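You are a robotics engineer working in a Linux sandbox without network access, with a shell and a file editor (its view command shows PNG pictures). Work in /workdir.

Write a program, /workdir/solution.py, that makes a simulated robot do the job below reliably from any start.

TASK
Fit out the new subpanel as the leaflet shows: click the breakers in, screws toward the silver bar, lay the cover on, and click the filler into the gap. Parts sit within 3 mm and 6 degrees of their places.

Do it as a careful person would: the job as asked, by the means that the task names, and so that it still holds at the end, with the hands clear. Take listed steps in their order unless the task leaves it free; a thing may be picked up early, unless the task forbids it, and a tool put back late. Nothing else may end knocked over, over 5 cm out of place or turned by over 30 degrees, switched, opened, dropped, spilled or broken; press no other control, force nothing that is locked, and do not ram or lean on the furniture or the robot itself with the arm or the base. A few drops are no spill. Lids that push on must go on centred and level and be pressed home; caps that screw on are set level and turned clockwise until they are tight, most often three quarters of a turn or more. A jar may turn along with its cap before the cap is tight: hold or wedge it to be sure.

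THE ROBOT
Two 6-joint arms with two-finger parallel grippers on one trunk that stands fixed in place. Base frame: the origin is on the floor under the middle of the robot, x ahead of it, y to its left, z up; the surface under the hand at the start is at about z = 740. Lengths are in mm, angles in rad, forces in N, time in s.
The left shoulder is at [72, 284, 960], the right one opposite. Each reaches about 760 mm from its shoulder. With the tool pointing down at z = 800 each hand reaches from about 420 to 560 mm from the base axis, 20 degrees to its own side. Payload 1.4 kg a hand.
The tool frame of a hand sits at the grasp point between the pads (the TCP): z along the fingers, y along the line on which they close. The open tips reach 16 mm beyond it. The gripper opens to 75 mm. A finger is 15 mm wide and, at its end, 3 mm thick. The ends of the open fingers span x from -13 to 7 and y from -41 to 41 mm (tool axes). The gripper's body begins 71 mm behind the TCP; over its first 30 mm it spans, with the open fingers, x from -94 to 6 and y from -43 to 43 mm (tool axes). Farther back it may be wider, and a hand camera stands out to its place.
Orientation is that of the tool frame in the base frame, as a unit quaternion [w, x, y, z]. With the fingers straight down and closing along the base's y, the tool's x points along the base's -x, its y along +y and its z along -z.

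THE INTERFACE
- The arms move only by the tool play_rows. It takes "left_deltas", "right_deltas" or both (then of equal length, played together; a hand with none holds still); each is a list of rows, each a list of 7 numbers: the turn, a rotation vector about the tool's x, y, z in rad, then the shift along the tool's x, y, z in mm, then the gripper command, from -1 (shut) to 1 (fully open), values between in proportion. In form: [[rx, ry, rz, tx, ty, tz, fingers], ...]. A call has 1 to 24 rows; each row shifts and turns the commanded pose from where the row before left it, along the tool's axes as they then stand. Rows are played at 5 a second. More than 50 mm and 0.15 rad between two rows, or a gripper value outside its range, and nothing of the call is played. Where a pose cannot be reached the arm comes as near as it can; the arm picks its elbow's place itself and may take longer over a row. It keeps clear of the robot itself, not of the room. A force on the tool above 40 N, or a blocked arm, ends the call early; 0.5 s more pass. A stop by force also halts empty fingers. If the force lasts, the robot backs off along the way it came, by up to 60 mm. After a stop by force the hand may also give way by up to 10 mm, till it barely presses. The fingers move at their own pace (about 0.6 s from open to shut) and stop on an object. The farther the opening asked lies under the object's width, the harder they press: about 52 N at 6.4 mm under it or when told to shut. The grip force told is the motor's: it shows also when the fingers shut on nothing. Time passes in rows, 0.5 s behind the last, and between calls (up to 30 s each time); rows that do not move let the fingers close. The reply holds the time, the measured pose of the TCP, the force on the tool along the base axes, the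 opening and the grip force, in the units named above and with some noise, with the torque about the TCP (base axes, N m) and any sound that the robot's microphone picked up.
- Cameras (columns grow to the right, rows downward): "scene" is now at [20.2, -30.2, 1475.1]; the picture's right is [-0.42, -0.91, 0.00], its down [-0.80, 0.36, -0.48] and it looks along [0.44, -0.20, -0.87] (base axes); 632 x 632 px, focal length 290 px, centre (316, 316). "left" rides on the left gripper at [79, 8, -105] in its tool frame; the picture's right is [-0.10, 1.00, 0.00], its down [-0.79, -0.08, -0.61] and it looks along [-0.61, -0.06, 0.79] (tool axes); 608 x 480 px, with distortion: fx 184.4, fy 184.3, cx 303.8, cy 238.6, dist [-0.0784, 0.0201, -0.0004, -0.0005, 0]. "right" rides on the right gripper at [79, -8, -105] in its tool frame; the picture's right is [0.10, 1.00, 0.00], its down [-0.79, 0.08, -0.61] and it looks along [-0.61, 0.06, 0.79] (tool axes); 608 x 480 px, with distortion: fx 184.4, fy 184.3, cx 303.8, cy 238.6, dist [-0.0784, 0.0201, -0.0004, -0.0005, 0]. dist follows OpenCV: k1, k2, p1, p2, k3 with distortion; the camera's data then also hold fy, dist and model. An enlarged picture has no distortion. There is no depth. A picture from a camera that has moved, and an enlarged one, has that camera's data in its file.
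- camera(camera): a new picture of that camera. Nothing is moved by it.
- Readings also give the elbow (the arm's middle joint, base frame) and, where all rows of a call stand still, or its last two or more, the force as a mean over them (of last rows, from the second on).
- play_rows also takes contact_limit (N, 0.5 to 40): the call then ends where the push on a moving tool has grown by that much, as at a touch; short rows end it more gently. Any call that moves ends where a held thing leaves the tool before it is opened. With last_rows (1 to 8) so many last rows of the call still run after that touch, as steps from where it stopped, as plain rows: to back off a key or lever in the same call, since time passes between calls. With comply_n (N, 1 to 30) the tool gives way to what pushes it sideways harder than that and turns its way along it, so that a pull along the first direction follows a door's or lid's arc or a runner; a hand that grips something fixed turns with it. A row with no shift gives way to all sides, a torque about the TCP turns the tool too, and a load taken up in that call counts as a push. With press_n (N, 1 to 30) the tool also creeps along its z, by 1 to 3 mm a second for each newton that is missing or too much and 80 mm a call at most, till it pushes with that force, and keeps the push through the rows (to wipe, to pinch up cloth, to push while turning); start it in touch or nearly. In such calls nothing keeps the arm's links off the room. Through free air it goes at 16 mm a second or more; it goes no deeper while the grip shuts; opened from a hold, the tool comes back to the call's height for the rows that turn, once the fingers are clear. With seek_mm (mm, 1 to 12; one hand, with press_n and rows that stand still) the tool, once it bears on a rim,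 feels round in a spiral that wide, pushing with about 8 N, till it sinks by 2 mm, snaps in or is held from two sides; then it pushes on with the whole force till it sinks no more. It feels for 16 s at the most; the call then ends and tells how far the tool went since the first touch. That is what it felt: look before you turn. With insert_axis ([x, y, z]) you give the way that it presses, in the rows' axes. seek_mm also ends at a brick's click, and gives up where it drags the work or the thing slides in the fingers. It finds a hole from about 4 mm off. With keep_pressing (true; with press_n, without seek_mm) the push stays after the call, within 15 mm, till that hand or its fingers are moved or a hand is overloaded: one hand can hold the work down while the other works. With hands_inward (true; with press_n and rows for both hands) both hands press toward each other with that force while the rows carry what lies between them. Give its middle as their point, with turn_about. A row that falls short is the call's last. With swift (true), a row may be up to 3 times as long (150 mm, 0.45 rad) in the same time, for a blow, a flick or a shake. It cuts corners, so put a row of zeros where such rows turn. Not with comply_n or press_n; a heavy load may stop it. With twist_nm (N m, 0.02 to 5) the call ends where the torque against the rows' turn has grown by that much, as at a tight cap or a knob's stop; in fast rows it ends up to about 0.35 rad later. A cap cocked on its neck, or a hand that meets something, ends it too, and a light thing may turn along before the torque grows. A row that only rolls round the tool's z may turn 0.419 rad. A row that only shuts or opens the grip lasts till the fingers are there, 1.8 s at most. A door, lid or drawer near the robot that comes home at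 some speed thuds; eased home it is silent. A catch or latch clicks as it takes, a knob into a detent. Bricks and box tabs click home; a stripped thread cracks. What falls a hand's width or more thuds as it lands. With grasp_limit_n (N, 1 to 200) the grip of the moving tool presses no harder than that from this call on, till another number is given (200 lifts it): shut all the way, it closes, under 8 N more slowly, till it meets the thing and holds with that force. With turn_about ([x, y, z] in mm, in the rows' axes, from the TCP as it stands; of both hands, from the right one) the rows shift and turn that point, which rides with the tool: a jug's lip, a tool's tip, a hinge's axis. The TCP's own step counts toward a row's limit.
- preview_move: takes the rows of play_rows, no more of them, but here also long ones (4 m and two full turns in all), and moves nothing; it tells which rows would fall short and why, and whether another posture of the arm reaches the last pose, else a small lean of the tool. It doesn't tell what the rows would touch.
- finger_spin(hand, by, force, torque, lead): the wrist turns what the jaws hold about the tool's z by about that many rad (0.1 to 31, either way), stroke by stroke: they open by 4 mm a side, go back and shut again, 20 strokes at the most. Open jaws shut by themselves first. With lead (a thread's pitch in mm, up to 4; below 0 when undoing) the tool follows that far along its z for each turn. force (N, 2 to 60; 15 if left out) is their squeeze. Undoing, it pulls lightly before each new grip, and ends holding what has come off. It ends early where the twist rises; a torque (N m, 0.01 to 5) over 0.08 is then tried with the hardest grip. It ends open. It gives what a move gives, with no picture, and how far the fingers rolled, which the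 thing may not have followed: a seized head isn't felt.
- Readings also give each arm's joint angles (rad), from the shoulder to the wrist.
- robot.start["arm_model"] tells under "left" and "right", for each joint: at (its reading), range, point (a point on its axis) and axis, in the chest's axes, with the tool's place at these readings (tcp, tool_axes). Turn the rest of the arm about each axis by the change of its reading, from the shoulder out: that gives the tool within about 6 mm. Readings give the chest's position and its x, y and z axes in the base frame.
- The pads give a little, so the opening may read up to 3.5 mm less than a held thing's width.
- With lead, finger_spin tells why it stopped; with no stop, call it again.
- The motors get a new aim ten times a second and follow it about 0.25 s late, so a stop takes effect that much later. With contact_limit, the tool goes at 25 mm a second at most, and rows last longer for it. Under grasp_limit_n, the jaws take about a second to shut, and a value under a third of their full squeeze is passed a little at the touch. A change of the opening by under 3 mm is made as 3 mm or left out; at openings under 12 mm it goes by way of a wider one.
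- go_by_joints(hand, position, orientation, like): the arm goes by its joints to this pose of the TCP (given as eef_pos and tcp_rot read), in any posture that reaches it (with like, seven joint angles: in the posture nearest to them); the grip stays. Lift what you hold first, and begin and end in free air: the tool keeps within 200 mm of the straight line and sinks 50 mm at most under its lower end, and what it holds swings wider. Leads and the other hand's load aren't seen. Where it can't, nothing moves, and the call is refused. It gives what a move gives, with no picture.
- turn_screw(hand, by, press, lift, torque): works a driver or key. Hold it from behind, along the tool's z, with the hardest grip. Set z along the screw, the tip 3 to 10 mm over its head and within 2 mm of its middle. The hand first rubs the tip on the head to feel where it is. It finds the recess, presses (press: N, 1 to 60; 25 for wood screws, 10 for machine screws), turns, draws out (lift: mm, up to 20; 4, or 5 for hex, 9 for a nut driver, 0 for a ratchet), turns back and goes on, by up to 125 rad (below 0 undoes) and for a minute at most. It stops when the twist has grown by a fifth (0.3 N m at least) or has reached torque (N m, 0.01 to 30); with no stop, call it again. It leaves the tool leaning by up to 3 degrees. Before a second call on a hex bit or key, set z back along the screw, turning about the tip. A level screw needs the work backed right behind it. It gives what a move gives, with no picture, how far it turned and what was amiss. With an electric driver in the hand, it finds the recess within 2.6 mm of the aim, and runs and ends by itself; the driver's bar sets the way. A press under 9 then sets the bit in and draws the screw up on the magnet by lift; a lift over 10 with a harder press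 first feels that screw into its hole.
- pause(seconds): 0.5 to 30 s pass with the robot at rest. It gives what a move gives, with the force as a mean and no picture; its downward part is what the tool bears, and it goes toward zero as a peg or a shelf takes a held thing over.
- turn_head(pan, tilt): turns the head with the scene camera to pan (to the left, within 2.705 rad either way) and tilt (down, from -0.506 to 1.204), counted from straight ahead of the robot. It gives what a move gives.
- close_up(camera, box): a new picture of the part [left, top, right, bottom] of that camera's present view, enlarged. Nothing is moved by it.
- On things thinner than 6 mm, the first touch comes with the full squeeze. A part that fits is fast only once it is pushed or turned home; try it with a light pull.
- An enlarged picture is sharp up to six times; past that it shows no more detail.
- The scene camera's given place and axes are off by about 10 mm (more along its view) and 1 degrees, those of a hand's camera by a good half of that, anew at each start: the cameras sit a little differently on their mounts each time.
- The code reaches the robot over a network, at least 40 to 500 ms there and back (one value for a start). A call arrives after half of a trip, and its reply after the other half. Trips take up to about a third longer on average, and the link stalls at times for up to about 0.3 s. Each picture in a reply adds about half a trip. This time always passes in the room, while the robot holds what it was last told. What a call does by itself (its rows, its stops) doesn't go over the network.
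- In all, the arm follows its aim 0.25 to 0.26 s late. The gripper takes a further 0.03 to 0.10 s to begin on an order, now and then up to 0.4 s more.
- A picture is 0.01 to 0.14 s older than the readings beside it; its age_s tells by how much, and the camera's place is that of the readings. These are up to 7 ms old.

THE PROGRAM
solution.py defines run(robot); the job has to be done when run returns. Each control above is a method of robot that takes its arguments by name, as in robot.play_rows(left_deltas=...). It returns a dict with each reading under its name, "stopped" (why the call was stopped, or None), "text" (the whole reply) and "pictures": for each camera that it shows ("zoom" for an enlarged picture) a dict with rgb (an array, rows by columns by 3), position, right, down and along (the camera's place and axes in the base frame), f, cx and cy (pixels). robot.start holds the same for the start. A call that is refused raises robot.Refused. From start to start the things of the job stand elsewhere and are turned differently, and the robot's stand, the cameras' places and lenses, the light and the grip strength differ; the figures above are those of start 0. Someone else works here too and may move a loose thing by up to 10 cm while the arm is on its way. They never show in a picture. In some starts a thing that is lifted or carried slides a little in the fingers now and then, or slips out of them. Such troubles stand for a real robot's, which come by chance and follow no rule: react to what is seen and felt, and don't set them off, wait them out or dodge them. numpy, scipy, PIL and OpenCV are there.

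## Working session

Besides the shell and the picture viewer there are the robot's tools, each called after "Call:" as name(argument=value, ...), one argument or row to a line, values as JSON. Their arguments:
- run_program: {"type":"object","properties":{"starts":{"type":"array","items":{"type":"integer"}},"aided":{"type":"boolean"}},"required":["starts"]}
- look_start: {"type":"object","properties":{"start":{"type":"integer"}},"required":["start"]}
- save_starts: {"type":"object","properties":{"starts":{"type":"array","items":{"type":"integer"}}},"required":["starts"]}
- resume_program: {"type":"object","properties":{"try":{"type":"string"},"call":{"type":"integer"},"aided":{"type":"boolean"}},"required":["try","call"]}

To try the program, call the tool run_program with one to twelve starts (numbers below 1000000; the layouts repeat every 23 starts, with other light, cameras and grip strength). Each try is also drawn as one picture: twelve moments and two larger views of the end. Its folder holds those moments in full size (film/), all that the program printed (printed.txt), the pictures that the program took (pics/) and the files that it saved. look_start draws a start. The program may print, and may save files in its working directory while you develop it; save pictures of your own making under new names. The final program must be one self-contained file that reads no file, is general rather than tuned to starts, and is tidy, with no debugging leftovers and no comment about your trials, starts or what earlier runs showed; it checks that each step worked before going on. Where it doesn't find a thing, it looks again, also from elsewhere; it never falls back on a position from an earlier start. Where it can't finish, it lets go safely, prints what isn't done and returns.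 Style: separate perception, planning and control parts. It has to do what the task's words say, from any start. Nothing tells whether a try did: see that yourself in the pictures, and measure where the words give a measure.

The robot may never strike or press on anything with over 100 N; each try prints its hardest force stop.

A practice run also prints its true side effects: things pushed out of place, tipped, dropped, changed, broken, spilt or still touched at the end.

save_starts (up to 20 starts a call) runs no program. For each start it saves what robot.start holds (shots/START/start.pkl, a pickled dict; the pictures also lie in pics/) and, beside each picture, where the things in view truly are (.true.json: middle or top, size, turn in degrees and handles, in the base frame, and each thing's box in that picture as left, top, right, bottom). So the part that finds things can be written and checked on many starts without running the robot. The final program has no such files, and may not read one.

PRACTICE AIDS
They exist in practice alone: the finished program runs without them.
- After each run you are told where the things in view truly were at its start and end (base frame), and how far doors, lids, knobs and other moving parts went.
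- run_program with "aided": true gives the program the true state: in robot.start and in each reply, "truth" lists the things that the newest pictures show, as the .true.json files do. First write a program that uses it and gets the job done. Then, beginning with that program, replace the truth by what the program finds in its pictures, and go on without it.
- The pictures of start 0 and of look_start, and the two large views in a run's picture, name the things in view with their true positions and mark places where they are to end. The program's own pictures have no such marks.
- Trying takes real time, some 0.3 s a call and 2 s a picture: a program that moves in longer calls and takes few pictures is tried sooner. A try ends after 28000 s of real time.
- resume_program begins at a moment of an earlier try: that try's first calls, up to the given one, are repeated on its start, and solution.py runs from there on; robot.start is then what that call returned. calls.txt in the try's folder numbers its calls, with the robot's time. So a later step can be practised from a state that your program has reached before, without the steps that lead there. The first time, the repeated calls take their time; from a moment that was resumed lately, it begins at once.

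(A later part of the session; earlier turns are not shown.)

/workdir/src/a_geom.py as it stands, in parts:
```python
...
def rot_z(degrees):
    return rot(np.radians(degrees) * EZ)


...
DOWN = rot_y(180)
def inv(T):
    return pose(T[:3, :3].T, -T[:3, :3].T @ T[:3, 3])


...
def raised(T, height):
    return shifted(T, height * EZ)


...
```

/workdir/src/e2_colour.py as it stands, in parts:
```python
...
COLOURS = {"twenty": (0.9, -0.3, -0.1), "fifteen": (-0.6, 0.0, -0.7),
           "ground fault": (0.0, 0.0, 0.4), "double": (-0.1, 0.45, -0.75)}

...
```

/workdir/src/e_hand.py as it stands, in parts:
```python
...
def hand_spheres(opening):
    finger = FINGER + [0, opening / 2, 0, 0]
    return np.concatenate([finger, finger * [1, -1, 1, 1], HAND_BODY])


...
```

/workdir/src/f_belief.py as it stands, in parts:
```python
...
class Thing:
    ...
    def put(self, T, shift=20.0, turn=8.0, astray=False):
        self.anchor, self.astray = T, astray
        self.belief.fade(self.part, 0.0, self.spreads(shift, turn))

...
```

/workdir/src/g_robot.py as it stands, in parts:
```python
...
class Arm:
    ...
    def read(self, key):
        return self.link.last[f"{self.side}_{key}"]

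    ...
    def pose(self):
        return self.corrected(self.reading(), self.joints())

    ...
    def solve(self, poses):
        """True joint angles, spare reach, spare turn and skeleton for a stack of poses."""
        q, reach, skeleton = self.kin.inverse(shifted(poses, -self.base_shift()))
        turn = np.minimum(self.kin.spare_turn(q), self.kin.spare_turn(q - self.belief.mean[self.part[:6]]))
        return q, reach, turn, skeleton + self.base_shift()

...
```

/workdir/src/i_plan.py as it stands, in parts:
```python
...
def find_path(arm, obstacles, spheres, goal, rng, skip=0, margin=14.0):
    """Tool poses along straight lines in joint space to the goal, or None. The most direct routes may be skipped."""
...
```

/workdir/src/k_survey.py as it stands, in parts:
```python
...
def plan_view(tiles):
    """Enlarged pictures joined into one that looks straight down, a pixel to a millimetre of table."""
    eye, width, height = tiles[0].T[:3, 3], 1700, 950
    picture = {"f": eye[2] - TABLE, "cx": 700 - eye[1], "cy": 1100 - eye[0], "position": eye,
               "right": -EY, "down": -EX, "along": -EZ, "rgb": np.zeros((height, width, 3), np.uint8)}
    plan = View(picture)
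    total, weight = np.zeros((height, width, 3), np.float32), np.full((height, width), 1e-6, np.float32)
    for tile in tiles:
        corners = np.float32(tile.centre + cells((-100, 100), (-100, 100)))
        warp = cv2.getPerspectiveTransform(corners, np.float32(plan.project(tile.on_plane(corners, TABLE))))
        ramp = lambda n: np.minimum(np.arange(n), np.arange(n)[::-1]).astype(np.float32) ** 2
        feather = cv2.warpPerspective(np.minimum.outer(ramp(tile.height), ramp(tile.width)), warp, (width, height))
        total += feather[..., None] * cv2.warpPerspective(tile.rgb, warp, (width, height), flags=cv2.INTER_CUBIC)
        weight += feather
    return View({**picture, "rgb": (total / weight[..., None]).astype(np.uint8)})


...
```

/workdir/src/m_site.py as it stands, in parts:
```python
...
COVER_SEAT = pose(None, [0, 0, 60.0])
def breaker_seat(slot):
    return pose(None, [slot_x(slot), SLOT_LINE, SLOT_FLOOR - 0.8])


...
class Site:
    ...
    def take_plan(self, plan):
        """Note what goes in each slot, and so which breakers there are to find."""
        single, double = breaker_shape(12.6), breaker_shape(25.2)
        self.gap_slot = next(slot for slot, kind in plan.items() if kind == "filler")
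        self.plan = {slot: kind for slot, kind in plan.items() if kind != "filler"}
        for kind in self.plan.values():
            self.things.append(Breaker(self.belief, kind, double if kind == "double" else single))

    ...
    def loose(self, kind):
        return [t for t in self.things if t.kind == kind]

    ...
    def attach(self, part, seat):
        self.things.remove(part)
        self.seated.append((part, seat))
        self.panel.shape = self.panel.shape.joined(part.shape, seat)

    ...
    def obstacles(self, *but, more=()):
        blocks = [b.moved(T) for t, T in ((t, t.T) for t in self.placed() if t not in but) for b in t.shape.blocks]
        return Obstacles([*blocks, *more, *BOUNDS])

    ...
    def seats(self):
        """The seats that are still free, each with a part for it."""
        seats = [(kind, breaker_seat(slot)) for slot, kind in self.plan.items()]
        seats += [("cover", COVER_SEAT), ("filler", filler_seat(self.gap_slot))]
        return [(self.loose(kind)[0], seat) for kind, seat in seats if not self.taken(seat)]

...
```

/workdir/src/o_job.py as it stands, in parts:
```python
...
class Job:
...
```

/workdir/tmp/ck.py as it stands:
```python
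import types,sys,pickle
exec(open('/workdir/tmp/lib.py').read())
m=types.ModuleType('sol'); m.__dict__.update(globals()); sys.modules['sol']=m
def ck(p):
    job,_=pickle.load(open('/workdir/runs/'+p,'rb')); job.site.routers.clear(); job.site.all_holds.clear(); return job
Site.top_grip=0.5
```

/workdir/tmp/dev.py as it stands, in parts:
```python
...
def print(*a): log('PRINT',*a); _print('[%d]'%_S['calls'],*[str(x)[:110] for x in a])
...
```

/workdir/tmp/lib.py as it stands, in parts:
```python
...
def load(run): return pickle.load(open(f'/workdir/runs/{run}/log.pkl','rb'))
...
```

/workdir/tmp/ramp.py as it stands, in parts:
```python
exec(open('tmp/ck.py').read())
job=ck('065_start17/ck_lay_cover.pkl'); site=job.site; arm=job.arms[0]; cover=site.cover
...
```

```bash
cd /workdir && for d in runs/04[0-9]_* runs/05[0-9]_* runs/06[0-9]_*; do [ -f $d/log.txt ] && grep -q "install.*filler" $d/log.txt && { echo "== $d"; awk '/install.*filler/{f=1} f' $d/log.txt | grep "install\|lowered\|pressed\|Setback\|   !" | cut -c1-130 | sed 's/^\[[0-9 ]*\] *//' | head -14; }; done 2>/dev/null | head -170; grep -n "def filler_grasps" -A22 src/j_route.py
```

```text
== runs/040_start8
install right filler N+0/78
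! right None ['heard: thud'] [2.6, -0.5, 0.5] 22.0
PRINT Setback: dropped filler
PRINT Setback: the fingers missed their hold
PRINT Setback: the fingers missed their hold
PRINT Setback: the fingers missed their hold
== runs/042_start8
install right filler N+0/78
PRINT Setback: dropped filler
install right filler N+0/76
PRINT Setback: dropped filler
install right filler N+0/78
PRINT Setback: dropped filler
install right filler N+0/78
PRINT Setback: dropped filler
install right filler N+0/76
lowered [-0.3 -1.1  3.5] [-0.5 -0.1  0.1] F [0.7, 0.7, 9.1]
! right None ['heard: snap'] [-0.9, -0.7, 19.7] 10.8
pressed 9 [-0.9 -1.6  3.4] [-0.7  0.1 -0.2] F [-3.4, -3.4, -0.8]
== runs/043_start9
install right filler N+0/66
PRINT Setback: dropped filler
install right filler N-24/51
PRINT Setback: dropped filler
PRINT Setback: the filler is not where it was
PRINT Setback: the filler is not where it was
PRINT Setback: the filler is not where it was
PRINT Setback: the filler is not where it was
PRINT Setback: the filler is not where it was
PRINT Setback: the filler is not where it was
== runs/044_start9
install right filler N+0/66
PRINT Setback: dropped filler
PRINT Setback: not found: filler
PRINT Setback: not found: filler
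PRINT Setback: not found: filler
PRINT Setback: not found: filler
PRINT Setback: not found: filler
PRINT Setback: not found: filler
PRINT Setback: not found: filler
== runs/045_start8
install right filler N+0/78
PRINT Setback: dropped filler
PRINT Setback: not found: filler
PRINT Setback: not found: filler
PRINT Setback: not found: filler
PRINT Setback: not found: filler
PRINT Setback: not found: filler
PRINT Setback: not found: filler
PRINT Setback: not found: filler
== runs/046_start11
install right filler N+35/77
lowered [-0.3 -0.9  1.4] [-0.6  0.  -0.1] F [-1.2, -3.0, 7.8]
! right None ['heard: snap'] [0.7, -1.4, 19.1] 11.0
pressed 9 [-1.6  1.8  1. ] [-0.3 -0.4 -1. ] F [0.9, -0.6, 0.6]
== runs/046_start23
install right filler N-35/46
lowered [-0.4  1.2  8.8] [ 0.5 -0.1  0. ] F [-2.1, -2.0, 7.5]
lowered [-0.   0.4  9.1] [0.2 0.2 0.2] F [2.0, -2.4, 7.0]
lowered [-1.2  1.   8.6] [0.4 0.4 0.1] F [-3.4, -1.5, 10.3]
PRINT Setback: the filler does not go into its seat
install right filler N-35/46
lowered [-0.9  1.1  8.8] [ 0.4  0.3 -0.3] F [2.3, -4.0, 12.0]
lowered [-0.7  1.9  8.1] [ 0.8 -0.2 -0.1] F [-6.1, -2.3, 8.8]
lowered [-0.5  1.   8.5] [ 0.3 -0.1 -0.2] F [-2.1, -1.7, 9.3]
PRINT Setback: the filler does not go into its seat
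install right filler N-35/46
lowered [-1.5  1.   8.3] [ 0.4  0.5 -0. ] F [-5.5, -0.3, 10.2]
lowered [-0.2  0.7  8.9] [ 0.7  0.2 -0.2] F [1.1, -2.9, 10.1]
lowered [-0.7  1.2  8.9] [ 0.5  0.2 -0.1] F [-2.7, -2.7, 10.8]
== runs/046_start24
install right filler N+24/50
lowered [-0.5 -0.3  0.6] [ 0.3 -0.   0.1] F [4.1, 4.1, 4.5]
! right None ['heard: snap'] [0.0, -1.3, 17.9] 10.8
pressed 9 [ 0.1 -0.4 -1.1] [-0.   0.3 -0.2] F [-0.4, -2.1, -1.0]
== runs/046_start25
install right filler N+0/76
lowered [-0.1 -0.1  0.6] [-0.4 -0.2 -0.1] F [-2.7, -0.3, 5.1]
! right None ['heard: snap'] [-2.4, -0.3, 14.3] 10.9
pressed 9 [ 2.2  0.2 -0.2] [-0.3 -0.6 -0.2] F [4.0, 1.5, 0.8]
== runs/046_start26
install right filler N-12/60
lowered [-0.1 -0.3  0.8] [-0.2  0.3 -0.1] F [-0.6, 1.3, 3.7]
! right None ['heard: snap'] [-5.4, -4.2, 13.7] 11.1
pressed 9 [-2.3 -1.1  1. ] [0.1 0.2 0. ] F [-1.0, -0.1, -0.8]
== runs/046_start28
install right filler N+0/78
lowered [-0.7 -0.   9.9] [ 0.5  0.2 -0.1] F [-4.2, -1.0, 11.3]
lowered [-0.1  1.1  2.3] [ 0.2 -0.1  0.3] F [5.1, 0.3, 7.3]
! right None ['heard: snap'] [2.6, 0.5, 19.8] 10.8
pressed 9 [-1.1  1.8  2.5] [0.2 0.  0.1] F [7.2, 0.2, 0.1]
== runs/046_start31
install right filler N+0/78
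lowered [-0.5  0.7  1.5] [0.2 0.2 0. ] F [-4.0, -2.2, 10.2]
! right None ['heard: snap'] [-2.7, 0.0, 11.7] 10.9
pressed 9 [-1.9 -0.3  1.6] [0.1 0.4 0.4] F [-1.5, -0.3, -1.6]
== runs/046_start32
install right filler N+12/56
lowered [-1.  -0.2  2.4] [ 0.   0.4 -0.1] F [4.3, -1.5, 8.8]
! right None ['heard: snap'] [1.3, 0.4, 21.5] 25.0
pressed 9 [1.3 0.5 1.6] [-0.1 -2.2  0. ] F [-8.2, -0.1, -1.5]
== runs/054_start23
install right filler N-35/46
lowered [-0.3  1.1  8.5] [ 0.4 -0.   0. ] F [-4.7, -2.0, 8.9]
lowered [-0.3 -1.2  0.7] [ 0.1 -0.1 -0.1] F [2.0, -2.0, 5.8]
! right None ['heard: snap'] [-4.3, 1.2, 15.8] 11.0
pressed 9 [ 1.8 -3.4  0.2] [-0.1 -0.8  0.6] F [-6.4, 1.7, -1.7]
== runs/054_start27
install right filler N+0/76
lowered [ 0.5 -1.1  2.3] [-0.3  0.  -0.1] F [5.0, 1.6, 10.8]
! right None ['heard: snap'] [-2.9, -0.3, 16.3] 10.8
pressed 9 [ 0.6 -0.9  2.2] [-0.2  0.1  0.3] F [-0.2, 0.4, 0.6]
== runs/054_start28
install right filler N+0/78
lowered [-0.2  1.6  2.1] [ 0.4 -0.   0.1] F [-1.7, -0.3, 7.6]
! right None ['heard: snap'] [-2.3, -1.5, 17.1] 10.8
pressed 9 [0.2 0.2 2.5] [ 0.2 -0.  -0.1] F [1.5, 0.3, -2.5]
== runs/054_start30
install right filler N+24/50
lowered [-1.  -1.1  5.4] [-0.2  0.1  0.1] F [-2.7, -0.6, 8.1]
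pressed 8 [1.7 4.8 5.4] [ 1.5 -0.2 -1.3] F [-2.0, -1.3, -0.4]
lowered [0.1 1.8 0.8] [-0.2 -0.1 -0.2] F [4.1, 2.8, 4.3]
! right None ['heard: snap'] [2.8, 0.4, 33.3] 10.9
pressed 9 [-0.1  2.1 -2.7] [ 1.1 -0.3  0.4] F [-6.7, -3.8, -2.2]
== runs/054_start33
install right filler N-35/45
lowered [ 0.6 -0.8  1. ] [-0.3 -0.1 -0.3] F [-5.4, -0.9, 3.9]
! right None ['heard: snap'] [-0.8, -0.8, 15.4] 24.6
pressed 9 [-0.6 -0.4 -0.3] [-0.5  0.4  0. ] F [-2.1, -1.2, 0.5]
== runs/054_start34
install right filler N+35/45
lowered [ 0.  -0.1  0.9] [ 0.1 -0.   0.3] F [-0.3, 0.6, 3.1]
! right None ['heard: snap'] [-6.0, 0.2, 22.1] 24.8
pressed 9 [ 3.3  0.4 -0.1] [ 0.2 -0.6  0.1] F [5.9, 1.2, -0.6]
== runs/054_start49
install right filler N+12/54
lowered [ 0.  -0.4  0.7] [ 0.1  0.1 -0.1] F [-7.4, -4.5, 4.0]
! right None ['heard: snap'] [1.6, 1.3, 24.8] 24.8
pressed 9 [-2.1  0.3 -0.2] [ 0.1  0.7 -0.1] F [-3.6, -1.6, -2.5]
== runs/056_start29
install right filler N-35/46
lowered [0.8 1.3 5.6] [ 0.7 -0.5 -0.2] F [-7.0, -3.3, 10.5]
pressed 8 [-0.9 -2.2  3.9] [ 0.2  0.1 -1.7] F [-1.5, -0.2, 1.3]
lowered [ 0.2 -2.8  1. ] [-0.4 -0.3  0.1] F [-4.0, -1.6, 5.6]
! right None ['heard: snap, pop'] [-0.5, -1.5, 23.7] 10.8
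! right None ['heard: snap'] [4.6, 2.9, 2.7] 10.8
pressed 9 [-1.7 -3.8 -0.5] [-1.   0.5 -0.3] F [3.0, 2.1, -0.5]
== runs/065_start16
install right filler N-12/60
lowered [ 0.3 -1.2  1.5] [-0.1 -0.   0. ] F [3.0, 0.4, 8.4]
! right None ['heard: snap'] [-1.7, -1.4, 18.8] 10.7
pressed 9 [ 1.4 -2.4  1.6] [-0.4 -0.3  0.5] F [3.9, 2.1, -0.6]
== runs/065_start17
install right filler N-24/51
PRINT Setback: the panel is not where it was
install right filler N-24/51
lowered [-0.3  0.1  8. ] [ 0.2 -0.2 -0.1] F [1.1, 0.6, 9.6]
PRINT Setback: the panel is not where it was
install right filler N-24/51
lowered [ 1.3 -0.4  3. ] [-0.3 -0.2  0.5] F [-2.1, -0.6, 8.0]
! right None ['heard: snap'] [2.0, 0.1, 24.2] 10.7
! right None ['heard: pop'] [-2.3, -1.1, 7.1] 10.7
! right None ['heard: snap'] [-0.7, 0.7, -1.1] 10.7
pressed 9 [ 0.3 -2.  -2.3] [-1.2  0.1  0.4] F [-0.7, 0.7, -1.1]
== runs/065_start19
install right filler N-12/60
lowered [-0.3  0.2 10.3] [ 0.4  0.1 -0. ] F [2.7, 2.0, 11.8]
lowered [-0.5 -2.1  1. ] [ 0.2  0.  -0. ] F [4.4, 2.1, 6.9]
! right None ['heard: snap'] [2.7, 2.9, 17.4] 10.8
96:def filler_grasps(shape):
97-    _, flange, handle = shape.blocks
98-    grasps = [grasp for axis, spare in enumerate((10, 14))
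99-              for grasp in leaning_grasps(handle, axis, (0, 12, 24, 35, 45, 52), 15, [flange], spare)]
100-    return firm(grasps, 45, 80)
101-
102-
103-def odd_filler_grasps(shape):
104-    plug, flange, handle = shape.blocks
105-    both = Block(*np.stack([flange.low * [1, 1, 0], flange.high], 1))
106-    lengthwise = grasps_round(both, 1, [handle], 6)
107-    for grasp in lengthwise:
108-        grasp.narrowest = 2 * plug.half[1] - 4.5
109-        grasp.penalty += 0.2
110-    by_handle = leaning_grasps(handle, 1, (65, 78, 90), 17, [flange], 10)
111-    return firm(by_handle + grasps_round(plug, 0, [handle], 6) + lengthwise, 40, 90)
112-
113-
114-def shortfall(value, least, ample):
115-    """A cost that grows as a margin shrinks, and has no bound under the least one."""
116-    return np.where(value < least, np.inf, np.maximum(ample - value, 0) ** 2 / (ample - least) ** 2)
117-
118-
```

```bash
cd /workdir && sed -n 44,110p src/i_plan.py; sed -n 114,230p src/j_route.py; cat src/f_belief.py | sed -n 30,75p
```

```text
def joint_line(a, b, step=0.06):
    return a + np.linspace(0, 1, 2 + int(np.abs(b - a).max() / step))[:, None] * (b - a)


def find_path(arm, obstacles, spheres, goal, rng, skip=0, margin=14.0):
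    """Tool poses along straight lines in joint space to the goal, or None. The most direct routes may be skipped."""
    start, end = arm.solve(np.array([arm.pose(), goal]))[0]

    def room(line):
        poses = arm.place(line)
        links, radii = link_spheres(arm.solve(poses)[3])
        return np.minimum(obstacles.room(poses, spheres), obstacles.clearance(links, radii))

    ends = np.array([start, end])
    tips, slack = arm.place(ends)[:, :3, 3], room(ends) - 1.5
    if slack[1] < -8 or gap(arm.place(end), goal)[0] > 20 or arm.kin.spare_turn(end) < -0.15:
        return None

    def clear(a, b):
        line = joint_line(a, b, 0.03)
        away = np.linalg.norm(arm.place(line)[:, None, :3, 3] - tips, axis=-1)
        return (room(line) >= np.minimum((slack + 0.15 * away).min(1), margin)).all()

    def lifted(q, amount):
        q = q + amount * np.array([0, -0.45, 0.1, 0.05, 0, 0])
        return np.clip(q + max(q[2] - 2.15, 0) * np.array([0, 0.4, -1, 0.4, 0, 0]), *(arm.kin.limits + [0.25, -0.25]).T)

    routes = [[]] + [[lifted(start, a), lifted(end, a)] for a in (0.3, 0.6, 1.0, 1.5)]
    for k in range(150):
        spread = np.array([0.1, 0.15, 0.25, 0.25, 0.2, 0.3]) * (0.4 + k / 75)
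        routes.append([lifted(q + rng.normal(size=6) * spread, rng.uniform(0.2, 1.5)) for q in ends])
    for route in routes[skip:]:
        stops = [start, *route, end]
        if all(clear(a, b) for a, b in zip(stops, stops[1:])):
            line = np.concatenate([joint_line(a, b, 0.09)[1:] for a, b in zip(stops, stops[1:])])
            return [*arm.place(line[:-1]), goal]
    return None
def shortfall(value, least, ample):
    """A cost that grows as a margin shrinks, and has no bound under the least one."""
    return np.where(value < least, np.inf, np.maximum(ample - value, 0) ** 2 / (ample - least) ** 2)


def brink(points, spots):
    """The cost of working near the near edge or the ends of the area that some spots cover."""
    inset = np.minimum((points - spots.min(0)).min(1), spots[:, 1].max() - points[:, 1])
    return 0.5 * np.clip(1 - inset / 90, 0, 1)


def backed(poses, distance):
    return shifted(poses, -distance * poses[..., :3, 2])


def guarded(opening):
    """The hand's spheres, with more to spare round its body than round its fingertips."""
    spheres = hand_spheres(opening)
    spheres[:, 3] += np.clip(-spheres[:, 2] / 25, 0, 4)
    return spheres


def strain(arm, tools, lift=25.0):
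    """The cost of working at each of a stack of tool poses, by the arm's reach and joints."""
    cost = np.zeros(len(tools))
    for poses in (tools, backed(tools, BACK_OFF), raised(tools, lift)):
        alive = np.isfinite(cost)
        if alive.any():
            _, reach, turn, _ = arm.solve(poses[alive])
            cost[alive] = np.maximum(cost[alive], 0.6 * shortfall(reach, 4, 30) + 0.6 * shortfall(turn, 0.05, 0.25))
    return cost


def crowding(arm, obstacles, tools, grasp):
    """The cost of working at each of a stack of tool poses, by the room round hand and arm."""
    wide, shut = grasp.guarded(grasp.opening), grasp.guarded(grasp.width)
    room = np.min([obstacles.room(backed(tools, d), wide) for d in (0, BACK_OFF / 2, BACK_OFF)]
                  + [obstacles.room(raised(tools, h), shut) + 0.5 for h in (0, 12, 30)], 0)
    links = obstacles.clearance(*link_spheres(arm.solve(tools)[3]))
    return 0.8 * shortfall(np.minimum(room, links), 2, 9)


def workable(arm, obstacles, tool, opening):
    """Whether the hand can work at a pose at all, now that things are known more closely than when planned."""
    _, reach, turn, _ = arm.solve(tool[None])
    return reach[0] > 0 and turn[0] > 0 and obstacles.room(tool[None], hand_spheres(opening))[0] > 0


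class Holds:
    """The ways in which either arm may hold a part."""

    def __init__(self, arms, grasps):
        self.holds = [(arm, grasp) for arm in arms for grasp in grasps]

    def holding(self, arm):
        """The costs of the holds for a route that starts with an arm's present one."""
        return np.array([0 if hold == (arm, arm.grasp) else np.inf for hold in self.holds])

    def costs_at(self, T, obstacles, lift=25.0, among=None):
        """The cost of each hold with the part at one pose; among those that are picked, or else all but makeshifts."""
        costs = np.full(len(self.holds), np.inf)
        for k, (arm, grasp) in enumerate(self.holds):
            tool = (T @ grasp.T)[None]
            if tool[0, 2, 2] < -0.2 and (not grasp.makeshift if among is None else among[k]):
                cost = strain(arm, tool, lift)[0] + grasp.penalty
                if np.isfinite(cost):
                    costs[k] = cost + crowding(arm, obstacles, tool, grasp)[0]
        return costs


class Router(Holds):
    """Finds the cheapest series of picks and set-downs that brings a part to a goal."""

    def __init__(self, arms, shape, grasps, rests, spots):
        super().__init__(arms, grasps)
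        self.shape, self.body, self.grasps = shape, filled(shape), grasps
        turned = np.array([pose(rot_z(yaw)) for yaw in range(0, 360, 20)])
        level = Obstacles([Block(sym(1), sym(1), sym(1))])
        self.places, self.strain = [], []
        for rest in (resting(shape, R) for R in rests):
            places = np.concatenate([shifted(turned @ rest, [x, y, 0]) for x, y in spots])
            costs = np.full((len(places), len(self.holds)), np.inf, np.float32)
            for k, (arm, grasp) in enumerate(self.holds):
                room = level.room((rest @ grasp.T)[None], grasp.guarded(grasp.opening))[0]
                near = np.linalg.norm(places[:, :2, 3] - arm.kin.base[:2], axis=1) < 640
                if room >= 2:
                    costs[near, k] = strain(arm, places[near] @ grasp.T) + grasp.penalty + 0.8 * shortfall(room, 2, 9)
            useful = np.isfinite(costs).any(1)
            self.places.append(places[useful])
            self.strain.append(costs[useful])
        self.places = np.concatenate(self.places)
        self.strain = np.concatenate(self.strain) + brink((self.places @ np.r_[shape.middle, 1])[:, :2], spots)[:, None]

    def route(self, start, goal, obstacles, fewest=0):
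        """From the costs of the holds at start and goal: the total cost and the (hold, place) steps."""
        free = obstacles.room(self.places, np.array([[*self.shape.middle, 0]]), cap=200, table=False)
        radius = np.sort(np.ptp(self.shape.corners, axis=0))[1] / 2
        rows = np.flatnonzero(free > radius + 12)
        costs = self.strain[rows] + (0.3 * np.maximum(radius + 90 - free[rows], 0) / 80)[:, None]
        checked = set()
        for _ in range(400):
            to_go, choices = [goal], []
            for _ in range(4):
                leave = costs + to_go[-1]
                via = costs + (leave.min(1) + 1.0)[:, None]
                choices.append((via.argmin(0), leave.argmin(1)))
                to_go.append(via.min(0))
            totals = start + np.array(to_go)
            totals[:fewest] = np.inf
            depth, hold = np.unravel_index(totals.argmin(), totals.shape)
            if not np.isfinite(totals.min()):
                break
            steps = []
            for place_for, hold_for in choices[:depth][::-1]:
                steps.append((hold, place_for[hold]))
                hold = hold_for[place_for[hold]]
            unchecked = [row for _, row in steps if row not in checked]
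        return H, np.linalg.cholesky(H @ self.cov @ H.T + np.diag(np.square(noise))).T

    def absorb(self, H, spread, step, information):
        """Take in a fit that was made with the freedom that relation gave."""
        gain = self.cov @ H.T @ np.linalg.inv(spread)
        self.mean += gain @ step
        self.cov -= gain @ (np.eye(6) - np.linalg.inv(information)) @ gain.T


class Thing:
    """Something that rests level on the table, or lies astray in any pose. Its place is unknown until it is put."""

    def __init__(self, belief, kind, shape):
        self.belief, self.kind, self.shape = belief, kind, shape
        self.part, self.anchor, self.lost_near, self.astray = belief.add(np.zeros(6)), None, None, False

    def spreads(self, shift, turn):
        return np.repeat([shift, np.radians(turn)], 3) * (1 if self.astray else np.array([1, 1, 0, 0, 0, 1]))

    def put(self, T, shift=20.0, turn=8.0, astray=False):
        self.anchor, self.astray = T, astray
        self.belief.fade(self.part, 0.0, self.spreads(shift, turn))

    def lose(self, near=None):
        self.anchor, self.lost_near = None, self.lost_near if near is None else near

    def loosen(self, shift, turn):
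        self.belief.cov[self.part, self.part] += self.spreads(shift, turn) ** 2

    @property
    def T(self):
        return nudged(self.anchor, self.belief.mean[self.part], apply(self.anchor, self.shape.middle))

    @property
    def middle(self):
        return apply(self.T, self.shape.middle)

    @property
    def corners(self):
        return apply(self.T, self.shape.corners)

    def forget(self):
        """Drop what was learnt by reconsider and examine."""

    def reconsider(self, view, fit, solids):
        """Change over to a look-alike pose if that suits the pictures better. Gives whether it did."""
```

```bash
cd /workdir && grep -n "def confirm" -A22 src/k_survey.py; grep -n "def find_large" -A22 src/k_survey.py; grep -n "class Record" -A52 src/k2_hunt.py; grep -n "class Filler" -A25 src/*.py | cut -d- -f3-
```

```text
87:    def confirm(self, thing):
88-        """Whether a thing is where it is believed to be."""
89-        if self.eyes.look(self.sensor, thing, self.picture) is None:
90-            return False
91-        self.erase(padded(thing.corners, 0 if isinstance(thing, Breaker) else 3))
92-        return True
93-
94-    def sweep(self, maps, shape, rest, headings, centres, span):
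95-        """Likely poses of a shape round some spots of the table, best first."""
96-        found = []
97-        for x, y in centres:
98-            poses = [shifted(spun(rest, shape.middle, h), [x, y, 0]) for h in headings]
99-            found += maps.best_shifts(shape, poses, span, None, EZ)[:5]
100-        poses = [T for _, T in sorted(found, key=lambda f: -f[0])]
101-        return [poses[k] for k in distinct([apply(T, shape.middle) for T in poses], 30)]
102-
103-    def polish(self, shape, poses, span):
104-        """The best fit on the table near any of some poses."""
105-        solids = self.screens()
106-        fits = [fit_shape(self.view, shape, T, freedom((8, 8, 1.5), (0.5, 0.5, 5)), (7, 4, 3), solids)
107-                for _, T in self.fine.best_shifts(shape, poses, span, solids, EZ)[:2]]
108-        if not fits:
109-            return 0.0, poses[0]
115:    def find_large(self, thing):
116-        rest, centres = pose(None, TABLE * EZ), cells((400, 680), range(-800, 600, 300))
117-        poses = self.sweep(self.coarse, thing.shape, rest, range(0, 360, 6), centres, 180)
118-        turns = [a + b for a in (0, -4, -2, 2, 4) for b in (0, 180)]
119-        fits = [self.polish(thing.shape, [spun(T, thing.shape.middle, a) for a in turns], 25) for T in poses[:4]]
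120-        inner = thing.shape.middle + 0.6 * (thing.shape.corners - thing.shape.middle)
121-        fits = [(score, T) for score, T in fits if all(self.eyes.is_free(point) for point in apply(T, inner))]
122-        if fits:
123-            self.adopt(thing, max(fits, key=lambda f: f[0])[1])
124-
125-    def find_leaflet(self, thing, guesses):
126-        """It stands too tall for the plan view, so each guess gets a picture of its own."""
127-        for T in guesses:
128-            thing.put(T, 30, 5)
129-            if self.eyes.look(self.sensor, thing, self.sensor.close_up(padded(thing.corners, 50)), least=0.7):
130-                self.sensor.aim(self.picture)
131-                return self.erase(thing.corners)
132-            thing.lose()
133-
134-    def adopt(self, thing, T):
135-        thing.put(T, 20, 5)
136-        thing.forget()
137-        if not self.confirm(thing):
15:class Record:
16-    """A plan view, with the things known in it."""
17-
18-    def __init__(self, view, things):
19-        self.view, self.states = view, {thing: (thing.shape, thing.T) for thing in things}
20-        self.outlines = {thing: view.project(thing.corners) for thing in things}
21-
22-    def shows(self, thing):
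23-        """Whether it still shows a thing as that is now."""
24-        shape, T = self.states[thing]
25-        return shape is thing.shape and mismatch(shape, T, thing.T) < 10
26-
27-
28-class Change:
29-    """What is unaccounted for between two records: what is new, and what has stayed where a lost thing was."""
30-
31-    def __init__(self, before, now, panel):
32-        self.view, size = now.view, now.view.tone.shape[:2]
33-        was, lies = before.outlines[panel], now.outlines[panel]
34-        slide = np.linalg.lstsq(np.insert(was, 2, 1, 1), lies[:len(was)], rcond=None)[0].T
35-        slid = cv2.warpAffine(before.view.tone, slide, size[::-1])
36-        self.map = novelty(np.where(outline_mask(size, lies)[..., None], slid, before.view.tone), now.view.tone)
37-        for thing in before.outlines.keys() - now.outlines.keys():
38-            mask = outline_mask(size, before.outlines[thing])
39-            self.map[mask] = np.maximum(-self.map[mask], 0)
40-        for thing, outline in now.outlines.items():
41-            if thing is not panel and np.abs(outline - before.outlines.get(thing, 0)).max() > 3:
42-                self.map[outline_mask(size, outline)] = 0
43-
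44-    def at(self, points):
45-        return self.view.sample(self.map, self.view.project(points))
46-
47-    def spots(self, near, size):
48-        """The points round a place where most is new over a stretch of some size."""
49-        offsets = np.array(cells(range(-360, 361, 6), range(-360, 361, 6)))
50-        points = np.insert(near[:2] + offsets, 2, TABLE + 40, 1)
51-        amounts = self.view.sample(blurred(np.maximum(self.map - 0.2, 0), size / 5), self.view.project(points))
52-        amounts *= np.exp(-np.linalg.norm(offsets, axis=1) / 400) * (points[:, 0] > Survey.NEAREST)
53-        points = points[np.argsort(-amounts)[:np.count_nonzero(amounts > 0.05)]]
54-        return points[distinct(points, 0.7 * size)[:4]]
55-
56-
57-def ways_to_lie(step=12.0):
58-    """Turns spread evenly over all that there are."""
59-    count = int(4 * np.pi / np.radians(step) ** 2)
60-    tilts = np.degrees(np.arccos(1 - 2 * (np.arange(count) + 0.5) / count))
61-    leans = [rot_y(tilt) @ rot_z(137.508 * k) for k, tilt in enumerate(tilts)]
62-    return np.array([rot_z(yaw) @ lean for lean in leans for yaw in np.arange(0, 360, step)])
63-
64-
65-class Hunt:
66-    """One search of a close view, round a spot that has changed, for a thing in any pose on top of others."""
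67-
src/f_belief.py:82:class Filler(Thing):
    """It is so small and dark that only a close view tells on which of its sides it lies."""

    def reconsider(self, view, fit, solids):
        if self.astray or np.linalg.norm(self.middle - view.T[:3, 3]) > 550:
            return False
        maps, best = EdgeMaps(view, 3), (fit.quality + 0.03, self.T)
        for R, turn in itertools.product(FILLER_RESTS, (-90, 90)):
            T = resting(self.shape, rot_z(heading(self.T[:3, 1]) + turn) @ R, self.middle)
            for _, start in maps.best_shifts(self.shape, [fit.T @ inv(self.T) @ T], 45, solids):
                quality = fit_shape(view, self.shape, start, freedom(5, (1, 1, 3)), (8, 4, 3), solids).quality
                best = max(best, (quality, T), key=lambda entry: entry[0])
        if best[1][2, :3] @ self.T[2, :3] > 0.95:
            return False
        self.put(best[1], 6, 4)
        return True


def best_twin(view, shape, T, solids, level=True):
    """Of the turns that leave a breaker's body in place but not its nose, the one that fits best, and its score."""
    body, lowest = shape.blocks[0], lambda P: apply(P, shape.corners)[:, 2].min()
    turns = [rot_x(180)] + ([rot_y(90), rot_y(-90)] if body.half[0] > 20 else [])
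    twins = [pose(R, body.middle - R @ body.middle) for R in turns]
    return max([(twin, fit_shape(view, shape, T @ twin, freedom(1, 1), (4, 3), solids).score) for twin in twins
                if not level or lowest(T @ twin) > lowest(T) - 3], key=lambda entry: entry[1], default=(None, 0.0))
```

```bash
cd /workdir && cat runs/067_start52/pics/1628_zoom.json; echo; cat > tmp/nofree.py <<'P'
exec(open('tmp/ck.py').read())
import json
class R: start=pickle.load(open('shots/52/start.pkl','rb'))
job=Job(R); site=job.site; arm=job.arms[1]
site.take_plan({1.5:'double',3:'twenty',4:'fifteen',5:'ground fault',6:'twenty',7:'filler',8:'fifteen',9:'fifteen',10:'twenty'})
site.panel.put(pose(rot_z(-93),[462,-52,740]),1,1)
for p,s in site.seats()[:0]: pass
for slot,kind in site.plan.items(): site.attach(site.loose(kind)[0],breaker_seat(slot))
site.attach(site.cover,COVER_SEAT)
for n in (1160,1205,1245,1288,1332,1387,1428,1481,1523,1565,1610,1628):
    j=json.load(open(f'runs/067_start52/pics/{n}_zoom.json')); C=pose(np.stack([j[k] for k in('right','down','along')],1),j['position'])
    T=C@inv(arm.mount_told); q,reach,turn,_=arm.solve(T[None])
    print(n,T[:3,3].round(),T[:3,2].round(2),T[:3,0].round(2),q[0].round(2),reach.round(),turn.round(2))
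T=raised(T,39)
arm.pose=lambda:T
for swing in (80,100):
    Rz=rot_z(-swing); goal=pose(Rz@DOWN,arm.kin.base*[1,1,0]+Rz@[240,0,1000])
    print(arm.solve(np.array([T,goal]))[0].round(2))
    print(swing,find_path(arm,site.obstacles(),hand_spheres(12),goal,np.random.default_rng(0)) is not None)
print(arm.kin.limits)
P
python tmp/nofree.py; cat src/b_kin.py
```

```text
{"position": [400.1, -95.5, 974.4], "right": [-0.0078, 0.9998, -0.0208], "down": [0.8161, 0.0183, 0.5776], "along": [0.5779, -0.0124, -0.816], "f": 587.8, "cx": 261.6, "cy": 364.3, "age_s": 0.021}
1160 [477. -97. 887.] [ 0.53 -0.06 -0.85] [-0.85  0.04 -0.53] [0.52 0.5  1.6  0.56 1.89 0.5 ] [116.] [0.97]
1205 [476. -98. 884.] [ 0.58 -0.06 -0.82] [-0.81  0.04 -0.58] [0.53 0.47 1.69 0.47 1.93 0.5 ] [129.] [1.07]
1245 [484. -97. 890.] [ 0.53 -0.07 -0.84] [-0.84  0.06 -0.54] [0.52 0.52 1.56 0.58 1.9  0.51] [109.] [0.96]
1288 [479. -99. 891.] [ 0.54 -0.08 -0.84] [-0.84  0.05 -0.54] [0.53 0.51 1.59 0.58 1.92 0.52] [113.] [0.96]
1332 [472. -98. 892.] [ 0.5  -0.08 -0.86] [-0.86  0.06 -0.5 ] [0.52 0.52 1.55 0.65 1.89 0.54] [107.] [0.89]
1387 [ 478. -100.  892.] [ 0.36 -0.06 -0.93] [-0.93  0.06 -0.36] [0.48 0.65 1.31 0.89 1.79 0.52] [72.] [0.65]
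1428 [473. -97. 894.] [ 0.29 -0.05 -0.96] [-0.95  0.08 -0.29] [0.47 0.69 1.22 0.99 1.75 0.54] [61.] [0.54]
1481 [ 475. -100.  893.] [ 0.33 -0.06 -0.94] [-0.94  0.06 -0.33] [0.48 0.66 1.28 0.93 1.78 0.52] [68.] [0.6]
1523 [469. -97. 898.] [ 0.24 -0.05 -0.97] [-0.97  0.08 -0.25] [0.47 0.72 1.15 1.07 1.73 0.54] [53.] [0.46]
1565 [473. -98. 898.] [ 0.2  -0.04 -0.98] [-0.98  0.09 -0.2 ] [0.45 0.79 1.04 1.16 1.7  0.54] [40.] [0.38]
1610 [ 467. -100.  895.] [-0.02 -0.03 -1.  ] [-1.    0.09  0.01] [0.42 1.06 0.57 1.54 1.59 0.51] [7.] [-0.]
1628 [475. -97. 865.] [-0.04 -0.02 -1.  ] [-1.    0.09  0.04] [0.41 1.17 0.48 1.54 1.57 0.5 ] [4.] [-0.]
[[ 0.41  1.22  0.24  1.73  1.57  0.5 ]
 [-1.4   0.05  1.7   1.4   1.57 -0.  ]]
80 True
[[ 0.41  1.22  0.24  1.73  1.57  0.5 ]
 [-1.75  0.05  1.7   1.4   1.57 -0.  ]]
100 True
[[-2.58  3.02]
 [-1.54  2.06]
 [ 0.03  3.05]
 [-1.54  1.54]
 [ 0.03  3.11]
 [-2.06  2.06]]
# ======================================================================================
# Kinematics
# ======================================================================================

def signed_angle(a, b, axis):
    return np.arctan2(np.sum(np.cross(a, b) * axis, -1), np.sum(a * b, -1))


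class Kinematics:
    """One arm: a base yaw, three parallel pitch joints, a wrist yaw and a roll."""

    JOINTS = [0, 1, 3, 4, 5, 6]

    def __init__(self, model, chest):
        pick = lambda key: np.array(model[key], float)[self.JOINTS]
        self.q0, self.limits = pick("at"), pick("range")
        self.points = pick("point") + chest
        self.axes = unit(pick("axis"))
        u, _, vt = np.linalg.svd(np.array(model["tool_axes"], float).T)
        self.tool0 = pose(u @ vt, np.array(model["tcp"]) + chest)
        base, shoulder, elbow, wrist, yaw, roll = self.points
        self.base = base
        normal = self.axes[1]
        radial = np.cross(normal, EZ)
        centre = roll + self.axes[5] * ((yaw - roll) @ self.axes[5])
        self.centre_in_tool = apply(inv(self.tool0), centre)
        flat = lambda v: np.array([v @ radial, v[2]])
        self.shoulder = np.array([(shoulder - base) @ radial, shoulder[2]])
        links = [flat(elbow - shoulder), flat(wrist - elbow), flat(centre - wrist)]
        self.lengths = [np.linalg.norm(v) for v in links]
        self.reference = np.zeros(6)
        self.signs = np.ones(6)
        stem = unit(centre - wrist)
        self.signs[0] = self.axes[0][2]
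        self.signs[4] = np.sign(self.axes[4] @ np.cross(stem, normal))
        self.signs[5] = np.sign(self.axes[5] @ self.tool0[:3, 2])
        self.reference = self.inverse(self.tool0[None], raw=True)[0][0]

    def frames(self, q):
        """Motion of each link away from the model's own posture, for a stack of postures."""
        turns = (np.asarray(q) - self.q0)[..., None] * self.axes
        steps = np.tile(np.eye(4), turns.shape[:-1] + (1, 1))
        steps[..., :3, :3] = rot(turns.reshape(-1, 3)).reshape(turns.shape + (3,))
        steps[..., :3, 3] = self.points - np.einsum("...kij,kj->...ki", steps[..., :3, :3], self.points)
        for k in range(1, 6):
            steps[..., k, :, :] = steps[..., k - 1, :, :] @ steps[..., k, :, :]
        return steps

    def forward(self, q):
        return self.frames(q)[..., -1, :, :] @ self.tool0

    def jacobian(self, q):
        """Shift of the tool (3 rows) and its turn (3 rows) for each joint."""
        frames = self.frames(q)
        axes = np.einsum("kij,kj->ki", frames[:, :3, :3], self.axes)
        points = np.einsum("kij,kj->ki", frames[:, :3, :3], self.points) + frames[:, :3, 3]
        return np.concatenate([np.cross(axes, (frames[-1] @ self.tool0)[:3, 3] - points), axes], 1).T

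    def inverse(self, poses, raw=False):
        """Elbow-up joint angles, spare reach (mm) and skeleton for a stack of poses."""
        R, p = poses[:, :3, :3], poses[:, :3, 3]
        centre = p + R @ self.centre_in_tool
        away = centre - self.base
        azimuth = np.arctan2(away[:, 1], away[:, 0])
        radial = np.stack([np.cos(azimuth), np.sin(azimuth), 0 * azimuth], -1)
        normal = np.cross(EZ, radial)
        along = R[:, :, 2]
        sideways = np.sum(along * normal, -1)
        stem = unit(along - sideways[:, None] * normal)
        wrist = centre - self.lengths[2] * stem
        r = np.sum((wrist - self.base) * radial, -1) - self.shoulder[0]
        h = wrist[:, 2] - self.shoulder[1]
        a, b = self.lengths[:2]
        span = np.hypot(r, h)
        d = np.clip(span, abs(a - b) + 1, a + b - 1e-6)
        upper = np.arctan2(-h, r) - np.arccos((a * a + d * d - b * b) / (2 * a * d))
        bend = np.pi - np.arccos((a * a + b * b - d * d) / (2 * a * b))
        pitch = np.arctan2(-stem[:, 2], np.sum(stem * radial, -1))
        hinge = np.cross(stem, normal)
        angles = np.stack([azimuth, upper, bend, wrap(pitch - upper - bend),
                           np.arcsin(np.clip(sideways, -1, 1)),
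                           signed_angle(-hinge, R[:, :, 0], along)], -1)
        if raw:
            return angles, None
        change = angles - self.reference
        q = self.q0 + self.signs * change
        q[:, 5] = wrap(q[:, 5])
        shoulder = self.base + radial * self.shoulder[0]
        shoulder[:, 2] = self.shoulder[1]
        elbow = shoulder + a * (radial * np.cos(upper)[:, None] - EZ * np.sin(upper)[:, None])
        return q, a + b - span, np.stack([shoulder, elbow, wrist, centre + 65 * hinge, centre + 90 * hinge], 1)

    def spare_turn(self, q):
        """Least distance (rad) of any joint from its stop."""
        return np.minimum(q - self.limits[:, 0], self.limits[:, 1] - q).min(-1)
```

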